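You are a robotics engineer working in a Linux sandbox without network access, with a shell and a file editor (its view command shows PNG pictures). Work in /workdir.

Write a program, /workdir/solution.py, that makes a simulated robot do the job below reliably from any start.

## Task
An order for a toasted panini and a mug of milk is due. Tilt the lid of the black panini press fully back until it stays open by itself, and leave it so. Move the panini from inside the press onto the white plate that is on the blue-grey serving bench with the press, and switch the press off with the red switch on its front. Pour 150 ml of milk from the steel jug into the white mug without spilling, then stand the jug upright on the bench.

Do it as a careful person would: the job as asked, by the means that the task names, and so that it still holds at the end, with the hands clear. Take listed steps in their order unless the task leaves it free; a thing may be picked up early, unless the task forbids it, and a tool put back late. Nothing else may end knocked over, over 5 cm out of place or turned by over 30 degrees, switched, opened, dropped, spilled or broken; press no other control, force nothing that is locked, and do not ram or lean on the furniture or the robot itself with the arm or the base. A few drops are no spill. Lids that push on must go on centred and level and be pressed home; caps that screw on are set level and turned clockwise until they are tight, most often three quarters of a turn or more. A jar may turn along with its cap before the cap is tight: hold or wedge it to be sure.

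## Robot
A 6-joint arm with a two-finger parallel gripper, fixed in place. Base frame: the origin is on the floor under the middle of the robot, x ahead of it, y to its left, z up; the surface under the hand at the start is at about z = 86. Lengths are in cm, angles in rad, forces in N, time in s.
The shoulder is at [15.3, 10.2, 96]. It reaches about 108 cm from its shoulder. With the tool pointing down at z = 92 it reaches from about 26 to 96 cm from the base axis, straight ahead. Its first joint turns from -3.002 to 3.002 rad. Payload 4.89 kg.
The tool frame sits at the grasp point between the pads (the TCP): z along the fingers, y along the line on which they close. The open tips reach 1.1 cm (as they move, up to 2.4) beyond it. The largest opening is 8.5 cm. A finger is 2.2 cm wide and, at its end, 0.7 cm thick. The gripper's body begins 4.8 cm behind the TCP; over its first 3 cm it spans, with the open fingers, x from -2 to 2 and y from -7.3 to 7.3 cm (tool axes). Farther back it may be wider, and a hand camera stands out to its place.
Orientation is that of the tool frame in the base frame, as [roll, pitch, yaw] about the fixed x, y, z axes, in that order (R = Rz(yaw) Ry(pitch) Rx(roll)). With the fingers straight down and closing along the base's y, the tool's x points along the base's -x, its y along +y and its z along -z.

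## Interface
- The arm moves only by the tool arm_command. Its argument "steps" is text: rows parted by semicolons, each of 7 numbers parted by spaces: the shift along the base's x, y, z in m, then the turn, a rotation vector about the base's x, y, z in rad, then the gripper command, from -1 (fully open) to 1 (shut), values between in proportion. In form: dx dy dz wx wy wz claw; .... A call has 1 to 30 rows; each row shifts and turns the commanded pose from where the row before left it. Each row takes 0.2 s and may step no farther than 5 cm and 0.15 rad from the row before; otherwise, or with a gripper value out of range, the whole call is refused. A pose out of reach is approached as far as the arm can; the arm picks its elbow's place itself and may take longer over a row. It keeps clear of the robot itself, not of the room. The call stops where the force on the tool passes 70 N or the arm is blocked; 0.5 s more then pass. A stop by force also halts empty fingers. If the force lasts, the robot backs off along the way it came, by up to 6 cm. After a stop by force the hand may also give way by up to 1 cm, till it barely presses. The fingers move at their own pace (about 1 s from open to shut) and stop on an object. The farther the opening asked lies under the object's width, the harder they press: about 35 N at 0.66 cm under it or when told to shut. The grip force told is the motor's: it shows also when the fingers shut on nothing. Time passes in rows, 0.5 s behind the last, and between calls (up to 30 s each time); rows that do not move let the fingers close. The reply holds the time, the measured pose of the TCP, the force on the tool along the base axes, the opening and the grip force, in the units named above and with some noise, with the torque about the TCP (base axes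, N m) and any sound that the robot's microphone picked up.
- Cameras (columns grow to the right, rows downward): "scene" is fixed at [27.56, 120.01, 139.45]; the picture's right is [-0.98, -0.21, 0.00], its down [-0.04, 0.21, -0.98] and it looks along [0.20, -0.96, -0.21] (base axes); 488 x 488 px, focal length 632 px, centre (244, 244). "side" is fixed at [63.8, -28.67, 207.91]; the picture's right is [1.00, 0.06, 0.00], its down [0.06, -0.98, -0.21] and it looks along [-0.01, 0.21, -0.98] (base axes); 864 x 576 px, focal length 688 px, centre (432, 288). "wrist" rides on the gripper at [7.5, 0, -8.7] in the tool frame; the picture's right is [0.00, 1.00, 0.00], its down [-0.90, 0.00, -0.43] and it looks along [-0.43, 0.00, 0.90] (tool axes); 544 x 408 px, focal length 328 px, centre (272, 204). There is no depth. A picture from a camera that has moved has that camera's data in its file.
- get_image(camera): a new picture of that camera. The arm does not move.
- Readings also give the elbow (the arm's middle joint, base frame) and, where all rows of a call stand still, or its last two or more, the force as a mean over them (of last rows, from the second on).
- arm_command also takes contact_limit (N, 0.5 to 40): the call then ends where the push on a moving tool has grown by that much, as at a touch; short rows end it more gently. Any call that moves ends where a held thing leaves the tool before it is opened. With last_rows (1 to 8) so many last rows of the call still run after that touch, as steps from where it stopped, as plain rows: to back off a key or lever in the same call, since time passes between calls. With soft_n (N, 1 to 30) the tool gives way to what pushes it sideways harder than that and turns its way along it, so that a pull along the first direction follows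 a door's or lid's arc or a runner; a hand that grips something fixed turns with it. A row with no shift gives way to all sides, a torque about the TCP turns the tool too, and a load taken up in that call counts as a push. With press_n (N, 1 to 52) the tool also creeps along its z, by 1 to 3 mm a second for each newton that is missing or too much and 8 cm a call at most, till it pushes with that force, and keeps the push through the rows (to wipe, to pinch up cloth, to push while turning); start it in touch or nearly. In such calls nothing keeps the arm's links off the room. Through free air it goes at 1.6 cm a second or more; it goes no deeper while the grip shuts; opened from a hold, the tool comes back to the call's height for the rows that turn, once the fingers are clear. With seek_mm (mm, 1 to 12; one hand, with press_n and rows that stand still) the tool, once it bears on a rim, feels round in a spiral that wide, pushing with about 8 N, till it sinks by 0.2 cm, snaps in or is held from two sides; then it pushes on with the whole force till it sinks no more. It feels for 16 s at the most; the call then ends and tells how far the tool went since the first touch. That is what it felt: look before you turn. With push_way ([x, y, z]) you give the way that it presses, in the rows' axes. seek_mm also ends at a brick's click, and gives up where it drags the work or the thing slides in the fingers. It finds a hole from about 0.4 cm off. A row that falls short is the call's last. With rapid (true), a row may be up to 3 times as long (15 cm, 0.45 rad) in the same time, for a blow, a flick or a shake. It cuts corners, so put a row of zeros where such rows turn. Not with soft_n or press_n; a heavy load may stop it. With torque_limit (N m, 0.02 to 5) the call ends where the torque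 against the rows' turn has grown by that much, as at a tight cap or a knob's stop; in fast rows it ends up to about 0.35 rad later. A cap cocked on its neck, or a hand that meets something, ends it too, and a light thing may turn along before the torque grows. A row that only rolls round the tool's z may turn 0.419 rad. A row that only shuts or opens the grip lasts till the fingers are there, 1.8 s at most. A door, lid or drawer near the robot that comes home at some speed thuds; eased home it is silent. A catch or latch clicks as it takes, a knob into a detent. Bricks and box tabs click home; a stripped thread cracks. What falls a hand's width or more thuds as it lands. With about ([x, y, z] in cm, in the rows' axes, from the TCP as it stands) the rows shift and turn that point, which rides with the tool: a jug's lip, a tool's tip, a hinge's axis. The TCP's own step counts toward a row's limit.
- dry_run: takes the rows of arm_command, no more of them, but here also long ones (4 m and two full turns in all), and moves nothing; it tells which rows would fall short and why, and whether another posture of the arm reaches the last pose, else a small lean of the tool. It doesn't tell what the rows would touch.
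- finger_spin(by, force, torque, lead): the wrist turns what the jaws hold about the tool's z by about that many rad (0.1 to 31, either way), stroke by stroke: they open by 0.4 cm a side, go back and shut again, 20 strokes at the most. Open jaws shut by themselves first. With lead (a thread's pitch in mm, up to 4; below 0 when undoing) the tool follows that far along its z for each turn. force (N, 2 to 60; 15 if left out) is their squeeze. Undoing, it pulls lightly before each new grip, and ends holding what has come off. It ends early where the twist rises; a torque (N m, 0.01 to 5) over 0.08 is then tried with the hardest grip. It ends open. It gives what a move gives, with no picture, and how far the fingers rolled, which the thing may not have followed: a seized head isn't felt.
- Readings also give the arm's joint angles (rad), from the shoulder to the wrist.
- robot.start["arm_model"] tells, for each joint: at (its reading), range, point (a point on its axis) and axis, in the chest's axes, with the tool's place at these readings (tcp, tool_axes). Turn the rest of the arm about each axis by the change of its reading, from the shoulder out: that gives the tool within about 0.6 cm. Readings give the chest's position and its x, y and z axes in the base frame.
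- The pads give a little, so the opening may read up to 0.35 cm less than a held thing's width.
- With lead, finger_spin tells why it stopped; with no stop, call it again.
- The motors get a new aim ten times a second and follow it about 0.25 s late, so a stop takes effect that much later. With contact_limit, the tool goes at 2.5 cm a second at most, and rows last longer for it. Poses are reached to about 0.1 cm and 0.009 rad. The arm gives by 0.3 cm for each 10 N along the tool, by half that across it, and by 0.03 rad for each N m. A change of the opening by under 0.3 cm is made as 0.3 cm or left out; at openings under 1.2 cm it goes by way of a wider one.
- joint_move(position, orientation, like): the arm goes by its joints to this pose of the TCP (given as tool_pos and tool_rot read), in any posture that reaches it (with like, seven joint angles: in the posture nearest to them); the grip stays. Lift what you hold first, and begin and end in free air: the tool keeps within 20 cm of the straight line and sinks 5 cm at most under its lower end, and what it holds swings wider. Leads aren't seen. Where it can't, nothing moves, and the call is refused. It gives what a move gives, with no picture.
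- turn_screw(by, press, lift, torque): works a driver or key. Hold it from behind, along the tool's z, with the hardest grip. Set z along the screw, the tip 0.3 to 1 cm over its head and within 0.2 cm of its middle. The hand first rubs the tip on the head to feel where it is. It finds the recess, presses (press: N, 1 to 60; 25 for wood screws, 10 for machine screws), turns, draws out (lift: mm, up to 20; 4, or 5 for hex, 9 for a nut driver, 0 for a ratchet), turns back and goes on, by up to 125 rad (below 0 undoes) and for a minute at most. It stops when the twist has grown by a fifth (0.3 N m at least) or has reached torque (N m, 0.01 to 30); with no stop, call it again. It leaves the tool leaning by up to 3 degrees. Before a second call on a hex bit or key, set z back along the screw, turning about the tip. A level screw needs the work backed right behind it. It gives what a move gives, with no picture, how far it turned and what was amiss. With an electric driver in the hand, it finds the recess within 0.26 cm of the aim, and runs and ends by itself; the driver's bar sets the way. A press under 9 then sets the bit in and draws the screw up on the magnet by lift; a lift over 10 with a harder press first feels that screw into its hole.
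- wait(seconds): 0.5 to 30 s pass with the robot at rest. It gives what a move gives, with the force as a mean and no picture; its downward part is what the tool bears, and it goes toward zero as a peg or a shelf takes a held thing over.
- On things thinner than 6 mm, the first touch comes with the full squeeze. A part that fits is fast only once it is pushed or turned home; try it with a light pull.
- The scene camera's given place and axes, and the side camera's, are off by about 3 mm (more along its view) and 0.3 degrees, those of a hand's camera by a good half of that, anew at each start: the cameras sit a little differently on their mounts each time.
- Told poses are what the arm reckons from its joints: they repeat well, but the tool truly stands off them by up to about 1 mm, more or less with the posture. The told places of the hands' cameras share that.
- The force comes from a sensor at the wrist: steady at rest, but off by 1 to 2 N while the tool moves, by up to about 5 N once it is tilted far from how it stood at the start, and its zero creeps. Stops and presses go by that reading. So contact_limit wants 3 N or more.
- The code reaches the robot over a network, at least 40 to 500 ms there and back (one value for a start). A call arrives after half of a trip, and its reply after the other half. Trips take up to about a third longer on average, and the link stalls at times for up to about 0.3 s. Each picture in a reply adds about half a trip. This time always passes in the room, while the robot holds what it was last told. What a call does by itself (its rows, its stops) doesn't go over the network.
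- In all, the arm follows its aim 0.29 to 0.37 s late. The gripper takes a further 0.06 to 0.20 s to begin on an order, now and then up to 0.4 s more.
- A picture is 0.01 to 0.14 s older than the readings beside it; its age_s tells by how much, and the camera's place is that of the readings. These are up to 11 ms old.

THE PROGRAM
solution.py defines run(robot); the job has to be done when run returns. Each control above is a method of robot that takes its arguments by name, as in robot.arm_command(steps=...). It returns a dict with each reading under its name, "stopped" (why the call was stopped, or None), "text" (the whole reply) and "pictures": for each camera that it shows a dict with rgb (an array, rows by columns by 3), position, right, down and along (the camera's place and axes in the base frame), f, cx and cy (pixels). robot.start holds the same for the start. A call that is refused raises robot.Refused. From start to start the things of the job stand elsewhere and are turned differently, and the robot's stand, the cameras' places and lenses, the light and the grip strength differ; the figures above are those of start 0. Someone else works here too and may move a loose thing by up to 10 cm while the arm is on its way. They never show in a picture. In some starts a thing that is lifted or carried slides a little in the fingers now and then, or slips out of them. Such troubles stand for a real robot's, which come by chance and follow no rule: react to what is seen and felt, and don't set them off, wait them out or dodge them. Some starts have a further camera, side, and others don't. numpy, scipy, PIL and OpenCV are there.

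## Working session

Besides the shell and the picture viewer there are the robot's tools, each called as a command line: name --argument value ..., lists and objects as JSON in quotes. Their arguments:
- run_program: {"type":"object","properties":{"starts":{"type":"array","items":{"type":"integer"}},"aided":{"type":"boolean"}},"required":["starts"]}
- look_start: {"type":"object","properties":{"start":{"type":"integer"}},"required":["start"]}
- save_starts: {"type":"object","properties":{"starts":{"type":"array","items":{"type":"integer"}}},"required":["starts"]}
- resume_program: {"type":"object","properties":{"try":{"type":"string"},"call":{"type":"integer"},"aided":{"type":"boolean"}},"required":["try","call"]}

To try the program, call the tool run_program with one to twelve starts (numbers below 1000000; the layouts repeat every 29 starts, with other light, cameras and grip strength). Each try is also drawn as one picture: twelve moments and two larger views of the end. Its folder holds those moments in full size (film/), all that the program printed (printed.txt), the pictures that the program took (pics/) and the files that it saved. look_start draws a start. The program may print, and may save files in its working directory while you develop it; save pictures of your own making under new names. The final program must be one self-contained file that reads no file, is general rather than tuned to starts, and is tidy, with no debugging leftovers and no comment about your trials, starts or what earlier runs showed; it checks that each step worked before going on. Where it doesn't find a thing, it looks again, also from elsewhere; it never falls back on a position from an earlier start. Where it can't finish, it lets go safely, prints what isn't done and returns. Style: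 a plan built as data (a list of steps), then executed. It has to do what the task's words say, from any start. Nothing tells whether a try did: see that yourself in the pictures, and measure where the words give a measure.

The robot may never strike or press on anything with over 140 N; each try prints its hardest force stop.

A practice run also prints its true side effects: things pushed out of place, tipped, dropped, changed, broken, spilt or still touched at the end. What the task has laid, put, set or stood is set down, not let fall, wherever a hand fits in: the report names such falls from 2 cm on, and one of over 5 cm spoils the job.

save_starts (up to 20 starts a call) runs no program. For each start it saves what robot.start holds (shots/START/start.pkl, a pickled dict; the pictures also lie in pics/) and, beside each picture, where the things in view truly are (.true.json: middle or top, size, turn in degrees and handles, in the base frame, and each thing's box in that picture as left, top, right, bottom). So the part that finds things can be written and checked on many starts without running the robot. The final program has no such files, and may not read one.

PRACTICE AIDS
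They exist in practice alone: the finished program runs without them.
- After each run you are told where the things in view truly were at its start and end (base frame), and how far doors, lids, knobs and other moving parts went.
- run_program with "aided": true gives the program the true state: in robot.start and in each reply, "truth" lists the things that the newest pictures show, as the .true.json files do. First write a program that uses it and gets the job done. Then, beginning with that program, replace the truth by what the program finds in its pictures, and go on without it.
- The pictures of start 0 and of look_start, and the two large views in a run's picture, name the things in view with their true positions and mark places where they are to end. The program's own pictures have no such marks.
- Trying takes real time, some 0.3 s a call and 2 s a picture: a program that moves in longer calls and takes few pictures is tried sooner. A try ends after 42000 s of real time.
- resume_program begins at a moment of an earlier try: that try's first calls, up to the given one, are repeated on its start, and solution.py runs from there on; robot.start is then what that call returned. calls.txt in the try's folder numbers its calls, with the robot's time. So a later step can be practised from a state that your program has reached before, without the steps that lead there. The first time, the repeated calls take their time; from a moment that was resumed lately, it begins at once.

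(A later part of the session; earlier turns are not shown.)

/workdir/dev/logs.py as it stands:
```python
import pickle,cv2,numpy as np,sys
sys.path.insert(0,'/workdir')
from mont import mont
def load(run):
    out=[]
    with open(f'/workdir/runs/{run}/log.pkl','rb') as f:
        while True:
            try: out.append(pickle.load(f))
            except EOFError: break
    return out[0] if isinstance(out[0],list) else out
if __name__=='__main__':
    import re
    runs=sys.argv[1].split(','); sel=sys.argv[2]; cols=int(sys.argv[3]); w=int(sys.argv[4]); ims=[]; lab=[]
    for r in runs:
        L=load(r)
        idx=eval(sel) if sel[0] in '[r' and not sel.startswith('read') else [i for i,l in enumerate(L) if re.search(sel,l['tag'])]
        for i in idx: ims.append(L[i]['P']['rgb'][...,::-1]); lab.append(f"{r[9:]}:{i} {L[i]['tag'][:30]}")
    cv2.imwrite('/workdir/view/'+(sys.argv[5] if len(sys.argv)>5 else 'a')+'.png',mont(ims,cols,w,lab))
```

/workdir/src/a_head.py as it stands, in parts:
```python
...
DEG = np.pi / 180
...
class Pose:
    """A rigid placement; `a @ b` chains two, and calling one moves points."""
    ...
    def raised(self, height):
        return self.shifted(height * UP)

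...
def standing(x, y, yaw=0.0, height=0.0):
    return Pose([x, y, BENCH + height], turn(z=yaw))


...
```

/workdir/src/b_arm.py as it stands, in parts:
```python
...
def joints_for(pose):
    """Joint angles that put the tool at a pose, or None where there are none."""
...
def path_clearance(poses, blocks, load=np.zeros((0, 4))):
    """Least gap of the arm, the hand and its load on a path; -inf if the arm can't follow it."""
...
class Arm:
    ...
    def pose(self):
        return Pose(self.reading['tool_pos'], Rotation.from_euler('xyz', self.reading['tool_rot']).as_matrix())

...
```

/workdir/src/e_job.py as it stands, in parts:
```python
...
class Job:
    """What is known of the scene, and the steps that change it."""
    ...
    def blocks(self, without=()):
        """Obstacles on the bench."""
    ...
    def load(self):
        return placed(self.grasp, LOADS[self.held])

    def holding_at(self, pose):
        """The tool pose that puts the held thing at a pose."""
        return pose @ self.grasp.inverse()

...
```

run_program --starts '[116,118,119,120,121,122,123,124,125,126,127,128]'

```text
start 116: the program ran to its end; ended at 229 s after 122 calls; force stops 0; side effects: none; picture: runs/031_start116/film.png
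truly, at the start (base frame, cm): panini press lid middle [90.4, -2.0, 97.9], turned to 11.5 degrees (shut 0.0, open 100.0); cheese panini middle [88.0, -2.0, 93.6], turned 0.0 degrees; side plate middle [41.2, -28.4, 87.0], turned 139.0 degrees; panini press switch middle [77.9, -13.0, 88.7], turned to 7.0 degrees (shut -7.0, open 7.0); steel milk jug middle [41.7, 26.3, 91.5], turned -33.0 degrees; mug middle [33.7, -6.2, 90.7], turned 98.0 degrees; serving bench top [70.0, -53.3, 86.0], turned -90.0 degrees
truly, at the end (base frame, cm): panini press lid middle [107.8, -2.0, 106.1], turned to 100.0 degrees (shut 0.0, open 100.0); cheese panini middle [41.3, -28.3, 89.7], turned -30.0 degrees; side plate middle [41.2, -28.4, 87.0], turned 139.0 degrees; panini press switch middle [77.9, -13.0, 88.8], turned to -7.0 degrees (shut -7.0, open 7.0); steel milk jug middle [41.7, 26.5, 91.5], turned -33.0 degrees; mug middle [33.7, -6.2, 90.7], turned 98.0 degrees; serving bench top [70.0, -53.3, 86.0], turned -90.0 degrees; tongs middle [64.0, -3.6, 87.5], turned -90.0 degrees; loyalty card middle [61.5, -25.5, 86.0], turned -87.0 degrees
truly, parts that move: panini press lid turns from 0 (shut) to 100 (open) degrees: 11.5 at the start, 11.5 to 100 on the way, 100 at the end; panini press switch turns from -7 (shut) to 7 (open) degrees: 7 at the start, -7 to 7 on the way, -7 at the end; spray bottle trigger turns from 0 (shut) to 20 (open) degrees: -0 at the start, -0 to -0 on the way, -0 at the end
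lies 0.92 |  squeeze_gently 72.3 (6.24, 6.1) | heard click 104.6 | measure jug 201.5 127.4 | poured to 78.1 174.3 7.76 31.3 | measure mug 150.8 220.9 | The mug holds about 151 ml. | DONE 8

start 118: the program ran to its end; ended at 391 s after 201 calls; force stops 0; side effects: none; picture: runs/031_start118/film.png
truly, at the start (base frame, cm): panini press lid middle [90.4, -7.0, 97.9], turned to 11.5 degrees (shut 0.0, open 100.0); cheese panini middle [88.0, -7.0, 93.6], turned 0.0 degrees; side plate middle [43.5, -29.8, 87.0], turned 134.0 degrees; panini press switch middle [77.9, -18.0, 88.7], turned to 7.0 degrees (shut -7.0, open 7.0); steel milk jug middle [35.2, 15.6, 91.5], turned -26.0 degrees; mug middle [44.2, 0.0, 90.7], turned 92.0 degrees; serving bench top [70.0, -58.3, 86.0], turned -90.0 degrees
truly, at the end (base frame, cm): panini press lid middle [107.8, -7.0, 106.1], turned to 100.0 degrees (shut 0.0, open 100.0); cheese panini middle [43.6, -29.5, 89.7], turned 0.0 degrees; side plate middle [43.5, -29.8, 87.0], turned 134.0 degrees; panini press switch middle [78.0, -18.1, 88.8], turned to -7.0 degrees (shut -7.0, open 7.0); steel milk jug middle [33.5, -2.1, 91.5], turned -173.0 degrees; mug middle [44.2, 0.0, 90.7], turned 92.0 degrees; serving bench top [70.0, -58.3, 86.0], turned -90.0 degrees; tongs middle [64.0, -8.6, 87.5], turned -90.0 degrees
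truly, parts that move: panini press lid turns from 0 (shut) to 100 (open) degrees: 11.5 at the start, 11.5 to 100 on the way, 100 at the end; panini press switch turns from -7 (shut) to 7 (open) degrees: 7 at the start, -7 to 7 on the way, -7 at the end; spray bottle trigger turns from 0 (shut) to 20 (open) degrees: -0 at the start, -0 to -0 on the way, -0 at the end
lies -0.08 | move the panini onto the plate: the way down to the panini is not free | lean 6 [94.8 -6.1 91.8] | lies 0.92 |  squeeze_gently 109.2 (6.31, 4.7) | heard click 150.1 | measure jug 201.5 175.7 | poured to 78.1 228.4 7.75 22.2 | slid 232.2 7.75 [-0.   -0.    0.01] [ -0. -10.   2.] | measure mug 111.0 280.3 | slid 318.3 7.41 [-0.58  0.   -1.44] [ 2. 24.  9.] | pour the milk into the mug: the jug has slid in the fingers | recover: there is no free place for the jug | pour the milk into the mug: there is no free place for the jug | recover: there is no free place for the jug | pour the milk into the mug: there is no free place for the jug | recover: there is no free place for the jug | pour the milk into the mug: there is no free place for the jug | recover: there is no free place for the jug | pour the milk into the mug: there is no free place for the jug | recover: there is no free place for the jug | pour the milk into the mug: there is no free place for the jug | recover: there is no free place for the jug | pour the milk into the mug: there is no free place for the jug | recover: there is no free place for the jug | pour the milk into the mug: there is no free place for the jug | recover: there is no free place for the jug | pour the milk into the mug: there is no free place for the jug | recover: there is no free place for the jug | pour the milk into the mug: there is no free place for the jug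 | recover: there is no free place for the jug | pour the milk into the mug: there is no free place for the jug | recover: there is no free place for the jug | pour the milk into the mug: there is no free place for the jug | recover: there is no free place for the jug | pour the milk into the mug: there is no free place for the jug | recover: there is no free place for the jug | NOT DONE: pour the milk into the mug; stand the jug on the bench; take the hand clear | DONE 5

start 119: the program ran to its end; ended at 265 s after 129 calls; force stops 0; side effects: none; picture: runs/031_start119/film.png
truly, at the start (base frame, cm): panini press lid middle [90.4, -12.0, 97.9], turned to 11.5 degrees (shut 0.0, open 100.0); cheese panini middle [88.0, -12.0, 93.6], turned 0.0 degrees; side plate middle [46.4, -30.6, 87.0], turned 1.0 degrees; panini press switch middle [77.9, -23.0, 88.7], turned to 7.0 degrees (shut -7.0, open 7.0); steel milk jug middle [52.0, 28.7, 91.5], turned -95.0 degrees; mug middle [44.9, -10.0, 90.7], turned -23.0 degrees; serving bench top [70.0, -63.3, 86.0], turned -90.0 degrees
truly, at the end (base frame, cm): panini press lid middle [107.8, -12.0, 106.1], turned to 100.0 degrees (shut 0.0, open 100.0); cheese panini middle [46.4, -30.3, 89.7], turned -14.0 degrees; side plate middle [46.4, -30.6, 87.0], turned 1.0 degrees; panini press switch middle [77.9, -23.0, 88.8], turned to -7.0 degrees (shut -7.0, open 7.0); steel milk jug middle [52.0, 28.9, 91.5], turned -95.0 degrees; mug middle [44.9, -10.0, 90.7], turned -23.0 degrees; serving bench top [70.0, -63.3, 86.0], turned -90.0 degrees; tongs middle [64.0, -13.6, 87.5], turned -90.0 degrees; paper napkin middle [67.1, 20.8, 86.4], its own corners [[59.5, 29.2, 86.4],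 [58.7, 13.2, 86.4], [74.7, 12.4, 86.4], [75.5, 28.4, 86.4]], 100% lying open; paper napkin middle [67.7, 20.8, 86.2], its own corners [[60.0, 29.1, 86.2], [59.4, 13.1, 86.2], [75.4, 12.5, 86.2], [76.0, 28.5, 86.2]], 100% lying open; paper napkin middle [67.4, 21.2, 86.3], its own corners [[59.3, 29.0, 86.3], [59.5, 13.0, 86.3], [75.5, 13.3, 86.3], [75.3, 29.3, 86.3]], 100% lying open; paper napkin middle [68.0, 21.2, 86.2], its own corners [[59.7, 28.9, 86.2], [60.3, 12.9, 86.2], [76.3, 13.5, 86.2], [75.7, 29.5, 86.2]], 100% lying open; napkin tray middle [68.0, 21.0, 87.1], turned -90.0 degrees
truly, parts that move: panini press lid turns from 0 (shut) to 100 (open) degrees: 11.5 at the start, 11.5 to 100 on the way, 100 at the end; panini press switch turns from -7 (shut) to 7 (open) degrees: 7 at the start, -7 to 7 on the way, -7 at the end; spray bottle trigger turns from 0 (shut) to 20 (open) degrees: -0 at the start, -0 to -0 on the way, -0 at the end
lies 0.92 |  squeeze_gently 83.5 (6.26, 5.1) | heard click 121.6 | measure jug 214.6 146.7 | poured to 76.1 201.1 7.75 25.2 | measure mug 147.9 256.3 | The mug holds about 148 ml. | DONE 8

start 120: the program ran to its end; ended at 317 s after 153 calls; force stops 0; side effects: none; picture: runs/031_start120/film.png
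truly, at the start (base frame, cm): panini press lid middle [95.4, -12.0, 97.9], turned to 11.5 degrees (shut 0.0, open 100.0); cheese panini middle [93.0, -12.0, 93.6], turned 0.0 degrees; side plate middle [40.6, -35.0, 87.0], turned 91.0 degrees; panini press switch middle [82.9, -23.0, 88.7], turned to 7.0 degrees (shut -7.0, open 7.0); steel milk jug middle [54.3, 13.8, 91.5], turned -113.0 degrees; mug middle [58.4, -32.5, 90.7], turned -80.0 degrees; serving bench top [75.0, -63.3, 86.0], turned -90.0 degrees
truly, at the end (base frame, cm): panini press lid middle [112.8, -12.0, 106.1], turned to 100.0 degrees (shut 0.0, open 100.0); cheese panini middle [40.8, -34.8, 89.7], turned 0.0 degrees; side plate middle [40.6, -35.0, 87.0], turned 91.0 degrees; panini press switch middle [83.0, -23.1, 88.8], turned to -7.0 degrees (shut -7.0, open 7.0); steel milk jug middle [54.6, 14.8, 91.5], turned -112.0 degrees; mug middle [58.4, -32.5, 90.7], turned -80.0 degrees; serving bench top [75.0, -63.3, 86.0], turned -90.0 degrees; tongs middle [69.0, -13.6, 87.5], turned -90.0 degrees
truly, parts that move: panini press lid turns from 0 (shut) to 100 (open) degrees: 11.5 at the start, 11.5 to 100 on the way, 100 at the end; panini press switch turns from -7 (shut) to 7 (open) degrees: 7 at the start, -7 to 7 on the way, -7 at the end; spray bottle trigger turns from 0 (shut) to 20 (open) degrees: -0 at the start, -0 to -0 on the way, -0 at the end
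lies 0.93 |  squeeze_gently 74.4 (6.24, 5.1) | heard click 111.2 | measure jug 212.5 134.0 | slid 177.2 7.51 [-0.12 -0.   -1.68] [-0.  4.  0.] | pour the milk into the mug: the jug has slid in the fingers | slid 194.9 7.45 [-0.04 -0.   -0.62] [-0.  4. -2.] | poured to 76.4 255.4 7.75 25.9 | measure mug 146.3 309.8 | The mug holds about 146 ml. | DONE 8

start 121: the program ran to its end; ended at 312 s after 173 calls; force stops 0; side effects: none; picture: runs/031_start121/film.png
truly, at the start (base frame, cm): panini press lid middle [90.4, -2.0, 97.9], turned to 11.5 degrees (shut 0.0, open 100.0); cheese panini middle [88.0, -2.0, 93.6], turned 0.0 degrees; side plate middle [45.4, -29.3, 87.0], turned -12.0 degrees; panini press switch middle [77.9, -13.0, 88.7], turned to 7.0 degrees (shut -7.0, open 7.0); steel milk jug middle [45.4, 33.4, 91.5], turned 27.0 degrees; mug middle [33.3, 12.7, 90.7], turned -146.0 degrees; serving bench top [70.0, -53.3, 86.0], turned -90.0 degrees
truly, at the end (base frame, cm): panini press lid middle [107.8, -2.0, 106.1], turned to 100.0 degrees (shut 0.0, open 100.0); cheese panini middle [45.3, -29.1, 89.7], turned 0.0 degrees; side plate middle [45.4, -29.3, 87.0], turned -12.0 degrees; panini press switch middle [77.9, -13.0, 88.8], turned to -7.0 degrees (shut -7.0, open 7.0); steel milk jug middle [45.2, 33.4, 91.5], turned 29.0 degrees; mug middle [33.3, 12.7, 90.7], turned -146.0 degrees; serving bench top [70.0, -53.3, 86.0], turned -90.0 degrees; tongs middle [64.0, -3.6, 87.5], turned -90.0 degrees; loyalty card middle [61.5, -25.5, 86.0], turned -87.0 degrees
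truly, parts that move: panini press lid turns from 0 (shut) to 100 (open) degrees: 11.5 at the start, 11.5 to 100 on the way, 100 at the end; panini press switch turns from -7 (shut) to 7 (open) degrees: 7 at the start, -7 to 7 on the way, -7 at the end; spray bottle trigger turns from 0 (shut) to 20 (open) degrees: -0 at the start, -0 to -0 on the way, -0 at the end
lies 0.93 |  squeeze_gently 82.2 (6.26, 4.6) | heard click 117.5 | measure jug 191.9 140.0 | poured to 79.7 181.3 7.72 21.6 | slid 184.8 7.72 [ 0.03 -0.   -0.18] [ 0. -8. -0.] | measure mug 116.2 221.6 | poured to 79.7 261.6 7.75 21.7 | measure mug 151.5 303.4 | The mug holds about 151 ml. | DONE 8

start 122: the program ran to its end; ended at 276 s after 128 calls; force stops 0; side effects: none; picture: runs/031_start122/film.png
truly, at the start (base frame, cm): panini press lid middle [90.4, -2.0, 97.9], turned to 11.5 degrees (shut 0.0, open 100.0); cheese panini middle [88.0, -2.0, 93.6], turned 0.0 degrees; side plate middle [40.6, -28.9, 87.0], turned 129.0 degrees; panini press switch middle [77.9, -13.0, 88.7], turned to 7.0 degrees (shut -7.0, open 7.0); steel milk jug middle [41.1, 22.7, 91.5], turned -93.0 degrees; mug middle [40.7, -8.4, 90.7], turned 168.0 degrees; serving bench top [70.0, -53.3, 86.0], turned -90.0 degrees
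truly, at the end (base frame, cm): panini press lid middle [107.8, -2.0, 106.1], turned to 100.0 degrees (shut 0.0, open 100.0); cheese panini middle [40.3, -28.7, 89.7], turned 45.0 degrees; side plate middle [40.6, -28.9, 87.0], turned 129.0 degrees; panini press switch middle [77.9, -13.0, 88.8], turned to -7.0 degrees (shut -7.0, open 7.0); steel milk jug middle [41.3, 22.8, 91.5], turned -93.0 degrees; mug middle [40.7, -8.4, 90.7], turned 168.0 degrees; serving bench top [70.0, -53.3, 86.0], turned -90.0 degrees; tongs middle [64.0, -3.6, 87.5], turned -90.0 degrees; loyalty card middle [61.5, -25.5, 86.0], turned -87.0 degrees
truly, parts that move: panini press lid turns from 0 (shut) to 100 (open) degrees: 11.5 at the start, 11.5 to 100 on the way, 100 at the end; panini press switch turns from -7 (shut) to 7 (open) degrees: 7 at the start, -7 to 7 on the way, -7 at the end; spray bottle trigger turns from 0 (shut) to 20 (open) degrees: -0 at the start, -0 to -0 on the way, -0 at the end
lies 0.93 |  squeeze_gently 84.9 (6.24, 4.7) | heard click 132.9 | measure jug 215.7 157.9 | poured to 75.9 212.3 7.75 36.2 | measure mug 153.4 267.8 | The mug holds about 153 ml. | DONE 8

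start 123: the program ran to its end; ended at 304 s after 154 calls; force stops 0; side effects: none; picture: runs/031_start123/film.png
truly, at the start (base frame, cm): panini press lid middle [90.4, -7.0, 97.9], turned to 11.5 degrees (shut 0.0, open 100.0); cheese panini middle [88.0, -7.0, 93.6], turned 0.0 degrees; side plate middle [38.6, -29.6, 87.0], turned 15.0 degrees; panini press switch middle [77.9, -18.0, 88.7], turned to 7.0 degrees (shut -7.0, open 7.0); steel milk jug middle [33.1, 18.7, 91.5], turned 113.0 degrees; mug middle [36.8, -4.3, 90.7], turned -151.0 degrees; serving bench top [70.0, -58.3, 86.0], turned -90.0 degrees
truly, at the end (base frame, cm): panini press lid middle [107.8, -7.0, 106.1], turned to 100.0 degrees (shut 0.0, open 100.0); cheese panini middle [38.7, -29.4, 89.7], turned -29.0 degrees; side plate middle [38.6, -29.6, 87.0], turned 15.0 degrees; steel milk jug middle [33.3, 18.9, 91.5], turned 115.0 degrees; mug middle [36.8, -4.3, 90.7], turned -151.0 degrees; serving bench top [70.0, -58.3, 86.0], turned -90.0 degrees; tongs middle [64.0, -8.6, 87.5], turned -90.0 degrees
truly, parts that move: panini press lid turns from 0 (shut) to 100 (open) degrees: 11.5 at the start, 11.5 to 100 on the way, 100 at the end; panini press switch turns from -7 (shut) to 7 (open) degrees: 7 at the start, -7 to 7 on the way, -7 at the end; spray bottle trigger turns from 0 (shut) to 20 (open) degrees: -0 at the start, -0 to -0 on the way, -0 at the end
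lies 0.94 |  squeeze_gently 85.3 (6.24, 4.9) | heard click 124.7 | measure jug 193.5 148.8 | slid 185.6 7.68 [ 0.13  0.   -0.29] [  0. -25.  -0.] | pour the milk into the mug: the jug has slid in the fingers | slid 192.2 7.68 [ 0.01  0.   -0.41] [-0. -4.  1.] | slid 196.4 7.6 [ 0.01 -0.   -0.59] [-0. -1.  1.] | poured to 79.4 249.8 7.76 35.2 | measure mug 145.6 296.1 | The mug holds about 146 ml. | DONE 8

start 124: the program ran to its end; ended at 302 s after 156 calls; force stops 0; side effects: none; picture: runs/031_start124/film.png
truly, at the start (base frame, cm): panini press lid middle [85.4, -12.0, 97.9], turned to 11.5 degrees (shut 0.0, open 100.0); cheese panini middle [83.0, -12.0, 93.6], turned 0.0 degrees; side plate middle [31.1, -36.8, 87.0], turned -84.0 degrees; panini press switch middle [72.9, -23.0, 88.7], turned to 7.0 degrees (shut -7.0, open 7.0); steel milk jug middle [40.7, 4.0, 91.5], turned 59.0 degrees; mug middle [30.4, -16.9, 90.7], turned -79.0 degrees; serving bench top [65.0, -63.3, 86.0], turned -90.0 degrees
truly, at the end (base frame, cm): panini press lid middle [102.8, -12.0, 106.1], turned to 100.0 degrees (shut 0.0, open 100.0); cheese panini middle [31.1, -36.8, 89.7], turned 61.0 degrees; side plate middle [31.1, -36.8, 87.0], turned -84.0 degrees; panini press switch middle [72.9, -23.0, 88.8], turned to -7.0 degrees (shut -7.0, open 7.0); steel milk jug middle [40.6, 4.1, 91.5], turned 59.0 degrees; mug middle [30.4, -16.9, 90.7], turned -79.0 degrees; serving bench top [65.0, -63.3, 86.0], turned -90.0 degrees; tongs middle [59.0, -13.6, 87.5], turned -90.0 degrees; paper napkin middle [62.1, 20.8, 86.4], its own corners [[54.5, 29.2, 86.4], [53.7, 13.2, 86.4], [69.7, 12.4, 86.4], [70.5, 28.4, 86.4]], 100% lying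 open; paper napkin middle [62.7, 20.8, 86.2], its own corners [[55.0, 29.1, 86.2], [54.4, 13.1, 86.2], [70.4, 12.5, 86.2], [71.0, 28.5, 86.2]], 100% lying open; paper napkin middle [62.4, 21.2, 86.3], its own corners [[54.3, 29.1, 86.3], [54.5, 13.1, 86.3], [70.5, 13.3, 86.3], [70.3, 29.3, 86.3]], 100% lying open; paper napkin middle [63.0, 21.2, 86.2], its own corners [[54.7, 28.9, 86.2], [55.3, 12.9, 86.2], [71.3, 13.5, 86.2], [70.7, 29.5, 86.2]], 100% lying open; napkin tray middle [63.0, 21.0, 87.1], turned -90.0 degrees
truly, parts that move: panini press lid turns from 0 (shut) to 100 (open) degrees: 11.5 at the start, 11.5 to 100 on the way, 100 at the end; panini press switch turns from -7 (shut) to 7 (open) degrees: 7 at the start, -7 to 7 on the way, -7 at the end; spray bottle trigger turns from 0 (shut) to 20 (open) degrees: -0 at the start, -0 to -0 on the way, -0 at the end
move the panini onto the plate: the panini has moved | lies 0.93 |  squeeze_gently 92.8 (6.23, 6.4) | heard click 139.7 | measure jug 211.5 163.7 | slid 192.8 7.49 [ 0.02  0.   -1.96] [ 0. -2. -0.] | pour the milk into the mug: the jug has slid in the fingers | slid 200.0 7.24 [ 0.02 -0.   -1.79] [-0. -0.  1.] | poured to 76.5 250.1 7.75 33.6 | measure mug 152.1 295.2 | The mug holds about 152 ml. | DONE 8

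start 125: the program ran to its end; ended at 367 s after 186 calls; force stops 0; side effects: none; picture: runs/031_start125/film.png
truly, at the start (base frame, cm): panini press lid middle [90.4, -7.0, 97.9], turned to 11.5 degrees (shut 0.0, open 100.0); cheese panini middle [88.0, -7.0, 93.6], turned 0.0 degrees; side plate middle [41.0, -32.5, 87.0], turned -97.0 degrees; panini press switch middle [77.9, -18.0, 88.7], turned to 7.0 degrees (shut -7.0, open 7.0); steel milk jug middle [40.6, 10.4, 91.5], turned -81.0 degrees; mug middle [35.6, -11.1, 90.7], turned -56.0 degrees; serving bench top [70.0, -58.3, 86.0], turned -90.0 degrees
truly, at the end (base frame, cm): panini press lid middle [107.8, -7.0, 106.1], turned to 100.0 degrees (shut 0.0, open 100.0); cheese panini middle [41.2, -32.2, 89.7], turned -29.0 degrees; side plate middle [41.0, -32.5, 87.0], turned -97.0 degrees; panini press switch middle [77.9, -18.0, 88.8], turned to -7.0 degrees (shut -7.0, open 7.0); steel milk jug middle [39.6, 13.2, 91.5], turned -78.0 degrees; mug middle [35.6, -11.1, 90.7], turned -56.0 degrees; serving bench top [70.0, -58.3, 86.0], turned -90.0 degrees; tongs middle [64.0, -8.6, 87.5], turned -90.0 degrees
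truly, parts that move: panini press lid turns from 0 (shut) to 100 (open) degrees: 11.5 at the start, 11.5 to 100 on the way, 100 at the end; panini press switch turns from -7 (shut) to 7 (open) degrees: 7 at the start, -7 to 7 on the way, -7 at the end; spray bottle trigger turns from 0 (shut) to 20 (open) degrees: -0 at the start, -0 to -0 on the way, -0 at the end
lies 0.92 |  squeeze_gently 84.2 (6.23, 5.3) | heard click 123.7 | measure jug 206.7 146.7 | slid 182.1 7.66 [-0.02 -0.   -0.56] [0. 3. 2.] | pour the milk into the mug: the jug has slid in the fingers | slid 237.6 7.35 [-0.17  0.   -0.66] [ -2.  14. -12.] | pour the milk into the mug: the jug has slid in the fingers | slid 240.3 7.35 [-0.07  0.   -0.7 ] [0. 6. 5.] | slid 252.0 7.35 [ 0.11 -0.    0.44] [-0. 12. -0.] | poured to 77.3 308.7 7.77 28.5 | measure mug 150.8 359.3 | The mug holds about 151 ml. | DONE 8

start 126: the program ran to its end; ended at 320 s after 173 calls; force stops 0; side effects: none; picture: runs/031_start126/film.png
truly, at the start (base frame, cm): panini press lid middle [90.4, -12.0, 97.9], turned to 11.5 degrees (shut 0.0, open 100.0); cheese panini middle [88.0, -12.0, 93.6], turned 0.0 degrees; side plate middle [46.1, -38.7, 87.0], turned 106.0 degrees; panini press switch middle [77.9, -23.0, 88.7], turned to 7.0 degrees (shut -7.0, open 7.0); steel milk jug middle [42.0, 13.9, 91.5], turned 156.0 degrees; mug middle [43.8, -16.6, 90.7], turned -57.0 degrees; serving bench top [70.0, -63.3, 86.0], turned -90.0 degrees
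truly, at the end (base frame, cm): panini press lid middle [107.8, -12.0, 106.1], turned to 100.0 degrees (shut 0.0, open 100.0); cheese panini middle [46.2, -38.6, 89.7], turned 1.0 degrees; side plate middle [46.1, -38.7, 87.0], turned 106.0 degrees; panini press switch middle [77.9, -23.0, 88.8], turned to -7.0 degrees (shut -7.0, open 7.0); steel milk jug middle [44.9, 3.3, 91.5], turned 153.0 degrees; mug middle [43.8, -16.6, 90.7], turned -57.0 degrees; serving bench top [70.0, -63.3, 86.0], turned -90.0 degrees; tongs middle [64.0, -13.6, 87.5], turned -90.0 degrees; paper napkin middle [67.1, 20.8, 86.4], its own corners [[59.5, 29.2, 86.4], [58.7, 13.2, 86.4], [74.7, 12.4, 86.4], [75.5, 28.4, 86.4]], 100% lying open; paper napkin middle [67.7, 20.8, 86.2], its own corners [[60.0, 29.1, 86.2], [59.4, 13.1, 86.2], [75.4, 12.5, 86.2], [76.0, 28.5, 86.2]], 100% lying open; paper napkin middle [67.4, 21.2, 86.3], its own corners [[59.3, 29.0, 86.3], [59.5, 13.0, 86.3], [75.5, 13.3, 86.3], [75.3, 29.3, 86.3]], 100% lying open; paper napkin middle [68.0, 21.2, 86.2], its own corners [[59.7, 28.9, 86.2], [60.3, 12.9, 86.2], [76.3, 13.5, 86.2], [75.7, 29.5, 86.2]], 100% lying open; napkin tray middle [68.0, 21.0, 87.1], turned -90.0 degrees
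truly, parts that move: panini press lid turns from 0 (shut) to 100 (open) degrees: 11.5 at the start, 11.5 to 100 on the way, 100 at the end; panini press switch turns from -7 (shut) to 7 (open) degrees: 7 at the start, -7 to 7 on the way, -7 at the end; spray bottle trigger turns from 0 (shut) to 20 (open) degrees: -0 at the start, -0 to -0 on the way, -0 at the end
lies 0.03 | move the panini onto the plate: the way down to the panini is not free | lean 6 [ 93.6 -13.6  91.8] | lies 0.92 |  squeeze_gently 93.0 (6.36, 5.0) | stop 99.2 stopped in row 21: the held thing left the tool; the commanded pose is now the measured one [59.48, -38.82, 102.94] [0.5, -0.3, -2.6] | move the panini onto the plate: a move was stopped: stopped in row 21: the held thing left the tool; the commanded pose is now the measured one | heard click 131.8 | measure jug 193.5 154.1 | slid 187.4 7.47 [ 0.41  0.   -1.83] [  2. -12. -14.] | pour the milk into the mug: the jug has slid in the fingers | slid 207.8 7.44 [ 0.01 -0.   -0.11] [-0. -3.  0.] | poured to 79.4 265.2 7.77 41.1 | measure mug 145.0 312.6 | The mug holds about 145 ml. | DONE 8

start 127: the program ran to its end; ended at 480 s after 193 calls; force stops 0; side effects: none; picture: runs/031_start127/film.png
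truly, at the start (base frame, cm): panini press lid middle [90.4, -12.0, 97.9], turned to 11.5 degrees (shut 0.0, open 100.0); cheese panini middle [88.0, -12.0, 93.6], turned 0.0 degrees; side plate middle [38.7, -32.9, 87.0], turned -1.0 degrees; panini press switch middle [77.9, -23.0, 88.7], turned to 7.0 degrees (shut -7.0, open 7.0); steel milk jug middle [47.2, 15.5, 91.5], turned -147.0 degrees; mug middle [42.4, -4.4, 90.7], turned -96.0 degrees; serving bench top [70.0, -63.3, 86.0], turned -90.0 degrees
truly, at the end (base frame, cm): panini press lid middle [107.8, -12.0, 106.1], turned to 100.0 degrees (shut 0.0, open 100.0); cheese panini middle [38.7, -32.7, 89.7], turned 16.0 degrees; side plate middle [38.7, -32.9, 87.0], turned -1.0 degrees; panini press switch middle [77.9, -23.0, 88.8], turned to -7.0 degrees (shut -7.0, open 7.0); steel milk jug middle [47.7, 15.8, 91.5], turned -147.0 degrees; mug middle [42.6, -4.1, 90.7], turned -96.0 degrees; serving bench top [70.0, -63.3, 86.0], turned -90.0 degrees; tongs middle [64.0, -13.6, 87.5], turned -90.0 degrees; paper napkin middle [67.1, 20.8, 86.4], its own corners [[59.5, 29.2, 86.4], [58.7, 13.2, 86.4], [74.7, 12.4, 86.4], [75.5, 28.4, 86.4]], 100% lying open; paper napkin middle [67.7, 20.8, 86.2], its own corners [[60.0, 29.1, 86.2], [59.4, 13.1, 86.2], [75.4, 12.5, 86.2], [76.0, 28.5, 86.2]], 100% lying open; paper napkin middle [67.4, 21.2, 86.3], its own corners [[59.3, 29.0, 86.3], [59.5, 13.0, 86.3], [75.5, 13.3, 86.3], [75.3, 29.3, 86.3]], 100% lying open; paper napkin middle [68.0, 21.2, 86.2], its own corners [[59.7, 28.9, 86.2], [60.3, 12.9, 86.2], [76.3, 13.5, 86.2], [75.7, 29.5, 86.2]], 100% lying open; napkin tray middle [68.0, 21.0, 87.1], turned -90.0 degrees
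truly, parts that move: panini press lid turns from 0 (shut) to 100 (open) degrees: 11.5 at the start, 11.5 to 100 on the way, 100 at the end; panini press switch turns from -7 (shut) to 7 (open) degrees: 7 at the start, -7 to 7 on the way, -7 at the end; spray bottle trigger turns from 0 (shut) to 20 (open) degrees: -0 at the start, -0 to -0 on the way, -0 at the end
lies 0.93 |  squeeze_gently 87.7 (6.27, 4.4) | heard click 129.5 | measure jug 207.8 156.6 | poured to 77.1 216.5 7.71 32.0 | slid 220.4 7.71 [-0.  0.  0.] [  0. -38.  -1.] | slid 225.8 7.71 [ 0.01  0.   -0.11] [ 0. -3. -0.] | measure mug 6.8 271.9 | slid 318.6 7.65 [-0.04  0.   -0.57] [0. 5. 3.] | pour the milk into the mug: the jug has slid in the fingers | slid 338.2 7.55 [-0.03 -0.   -0.42] [0. 4. 2.] | poured to 77.1 408.2 7.74 34.0 | measure mug 152.1 470.7 | The mug holds about 152 ml. | DONE 8

start 128: the program ran to its end; ended at 240 s after 127 calls; force stops 0; side effects: none; picture: runs/031_start128/film.png
truly, at the start (base frame, cm): panini press lid middle [85.4, -7.0, 97.9], turned to 11.5 degrees (shut 0.0, open 100.0); cheese panini middle [83.0, -7.0, 93.6], turned 0.0 degrees; side plate middle [37.3, -27.2, 87.0], turned 178.0 degrees; steel milk jug middle [41.0, 31.6, 91.5], turned -11.0 degrees; mug middle [45.9, -0.5, 90.7], turned -143.0 degrees; serving bench top [65.0, -58.3, 86.0], turned -90.0 degrees
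truly, at the end (base frame, cm): panini press lid middle [102.9, -7.0, 106.1], turned to 100.0 degrees (shut 0.0, open 100.0); cheese panini middle [37.3, -27.1, 89.7], turned 1.0 degrees; side plate middle [37.3, -27.2, 87.0], turned 178.0 degrees; steel milk jug middle [40.9, 31.7, 91.5], turned -10.0 degrees; mug middle [45.9, -0.5, 90.7], turned -143.0 degrees; serving bench top [65.0, -58.3, 86.0], turned -90.0 degrees; tongs middle [59.0, -8.6, 87.5], turned -90.0 degrees; paper napkin middle [62.1, 25.8, 86.4], its own corners [[54.5, 34.2, 86.4], [53.7, 18.2, 86.4], [69.7, 17.4, 86.4], [70.5, 33.4, 86.4]], 100% lying open; paper napkin middle [62.7, 25.8, 86.2], its own corners [[55.0, 34.1, 86.2], [54.4, 18.1, 86.2], [70.4, 17.5, 86.2], [71.0, 33.5, 86.2]], 100% lying open; paper napkin middle [62.4, 26.2, 86.3], its own corners [[54.3, 34.0, 86.3], [54.5, 18.1, 86.3], [70.5, 18.3, 86.3], [70.3, 34.3, 86.3]], 100% lying open; paper napkin middle [63.0, 26.2, 86.2], its own corners [[54.7, 33.9, 86.2], [55.3, 17.9, 86.2], [71.3, 18.5, 86.2], [70.7, 34.5, 86.2]], 100% lying open; napkin tray middle [63.0, 26.0, 87.1], turned -90.0 degrees
truly, parts that move: panini press lid turns from 0 (shut) to 100 (open) degrees: 11.5 at the start, 11.5 to 100 on the way, 100 at the end; spray bottle trigger turns from 0 (shut) to 20 (open) degrees: -0 at the start, -0 to -0 on the way, -0 at the end; panini press switch turns from -7 (shut) to 7 (open) degrees: 7 at the start, -7 to 7 on the way, -7 at the end
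lies 0.92 |  squeeze_gently 76.8 (6.24, 5.4) | heard click 112.9 | measure jug 201.5 136.2 | poured to 78.1 182.8 7.76 24.7 | measure mug 152.1 231.2 | The mug holds about 152 ml. | DONE 8
```

```bash
cd /workdir && cat > dev/t_place.py <<'EOF'
exec(open('dev/env.py').read()); exec(open('src/e_job.py').read())
class R: pass
def job_at(run,i):
    L=load(run); l=L[i]; r=R(); r.start=dict(tool_pos=l['p'],tool_rot=Rotation.from_matrix(l['R']).as_euler('xyz'),width=l['width'],grip_force=l['squeeze'])
    j=Job(r); j.things={k:Pose(*v) for k,v in l['things'].items()}; j.lid_up=True; j.held=l['held']; j.grasp=Pose(*l['grasp']); j.jug_home=j.things['jug']; return j
if __name__=='__main__':
  for run in ('031_start118','031_start126','031_start125'):
    for i,l in enumerate(load(run)):
        if l['held']=='jug' and l['tag'].startswith('stand_jug<recover'):
            j=job_at(run,i); now=j.arm.pose@j.grasp; h=j.jug_home
            print(run,i,'now',now.pos.round(1),round(now.yaw/DEG),'tilt',round(np.arccos(min(1,now.rot[2,2]))/DEG),'home',h.pos.round(1),round(h.yaw/DEG),
                  'q here',joints_for(j.holding_at(standing(*now.pos[:2],now.yaw,2))).round(2),'q home',joints_for(j.holding_at(h)).round(2),[round(path_clearance([j.holding_at(h.raised(z))],j.blocks(['press'])),1) for z in (0,8)])
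            break
EOF
python3 dev/t_place.py; python3 dev/logs.py 031_start118 '[46,47,48,49]' 4 400 b; python3 dev/logs.py 031_start127 'mug_is_in_place|right_jug' 4 400; python3 -c "
import cv2,numpy as np
cv2.imwrite('view/a.png',np.vstack([cv2.imread('view/b.png'),cv2.imread('view/a.png')[:300]]))"
```

```text
Traceback (most recent call last):
  File "/workdir/dev/t_place.py", line 12, in <module>
    'q here',joints_for(j.holding_at(standing(*now.pos[:2],now.yaw,2))).round(2),'q home',joints_for(j.holding_at(h)).round(2),[round(path_clearance([j.holding_at(h.raised(z))],j.blocks(['press'])),1) for z in (0,8)])
             ^^^^^^^^^^^^^^^^^^^^^^^^^^^^^^^^^^^^^^^^^^^^^^^^^^^^^^^^^^^^^^^^
AttributeError: 'NoneType' object has no attribute 'round'
```

View /workdir/view/a.png

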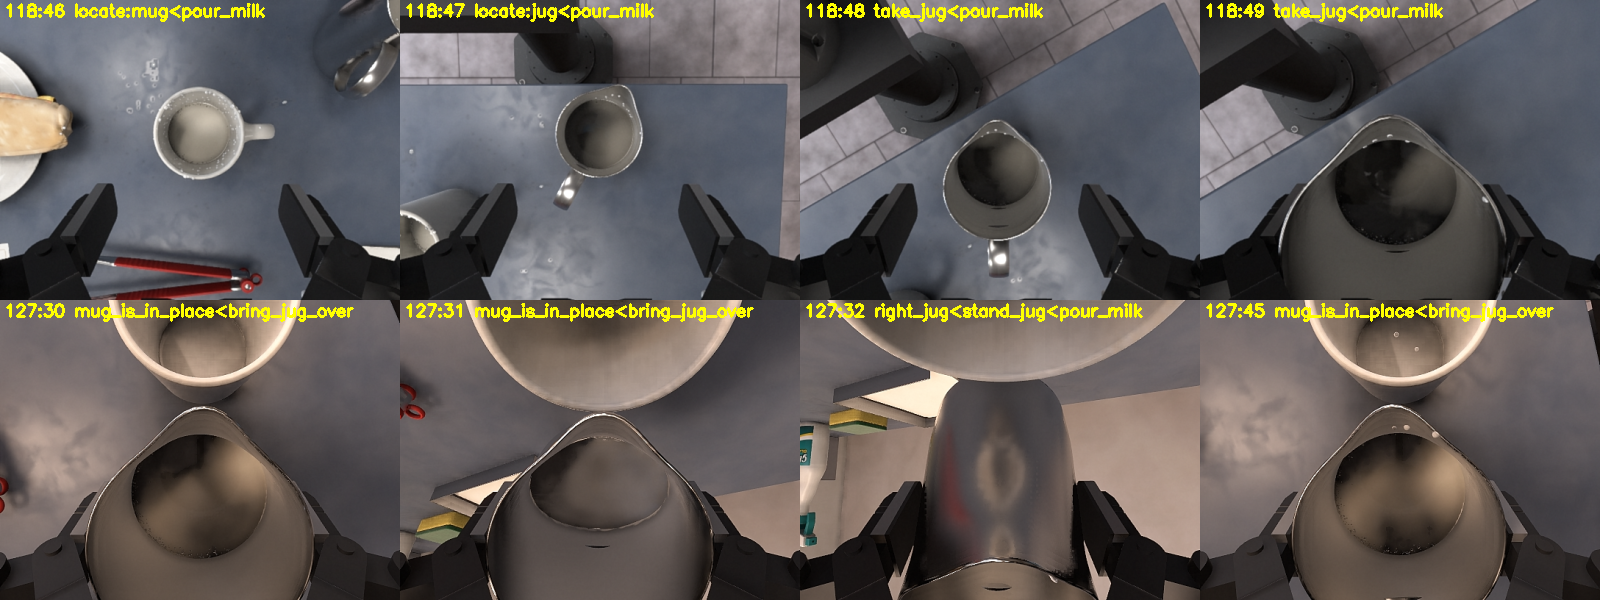

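```bash
cd /workdir && python3 - <<'EOF'
s=open('dev/t_place.py').read()
s=s.replace("joints_for(j.holding_at(standing(*now.pos[:2],now.yaw,2))).round(2)","Q(j.holding_at(standing(*now.pos[:2],now.yaw,2)))").replace("joints_for(j.holding_at(h)).round(2)","Q(j.holding_at(h))")
s=s.replace("class R: pass","class R: pass\nQ=lambda p: None if joints_for(p) is None else joints_for(p).round(2)")
open('dev/t_place.py','w').write(s)
EOF
python3 dev/t_place.py
```

```text
031_start118 52 now [31.1 -1.9 87.2] 10 tilt 24 home [33.7 16.5 86. ] 150 q here None q home [-0.19 -0.05  2.16  1.4   1.24  0.37] [np.float64(3.0), np.float64(3.0)]
031_start126 36 now [43.  -7.2 86.2] -106 tilt 12 home [43.6 13.1 86. ] -22 q here [-0.47 -0.25  2.27  2.08  1.7  -2.01] q home [ 0.   -0.22  2.33  2.24  1.59 -3.  ] [-inf, -inf]
031_start125 31 now [40.3 -1.2 87.5] -122 tilt 3 home [40.1 12.2 86. ] 98 q here [-0.17 -0.16  2.22  1.89  1.93 -1.12] q home [-0.31 -0.27  2.35  1.91  1.21  1.13] [np.float64(3.0), np.float64(3.0)]
```

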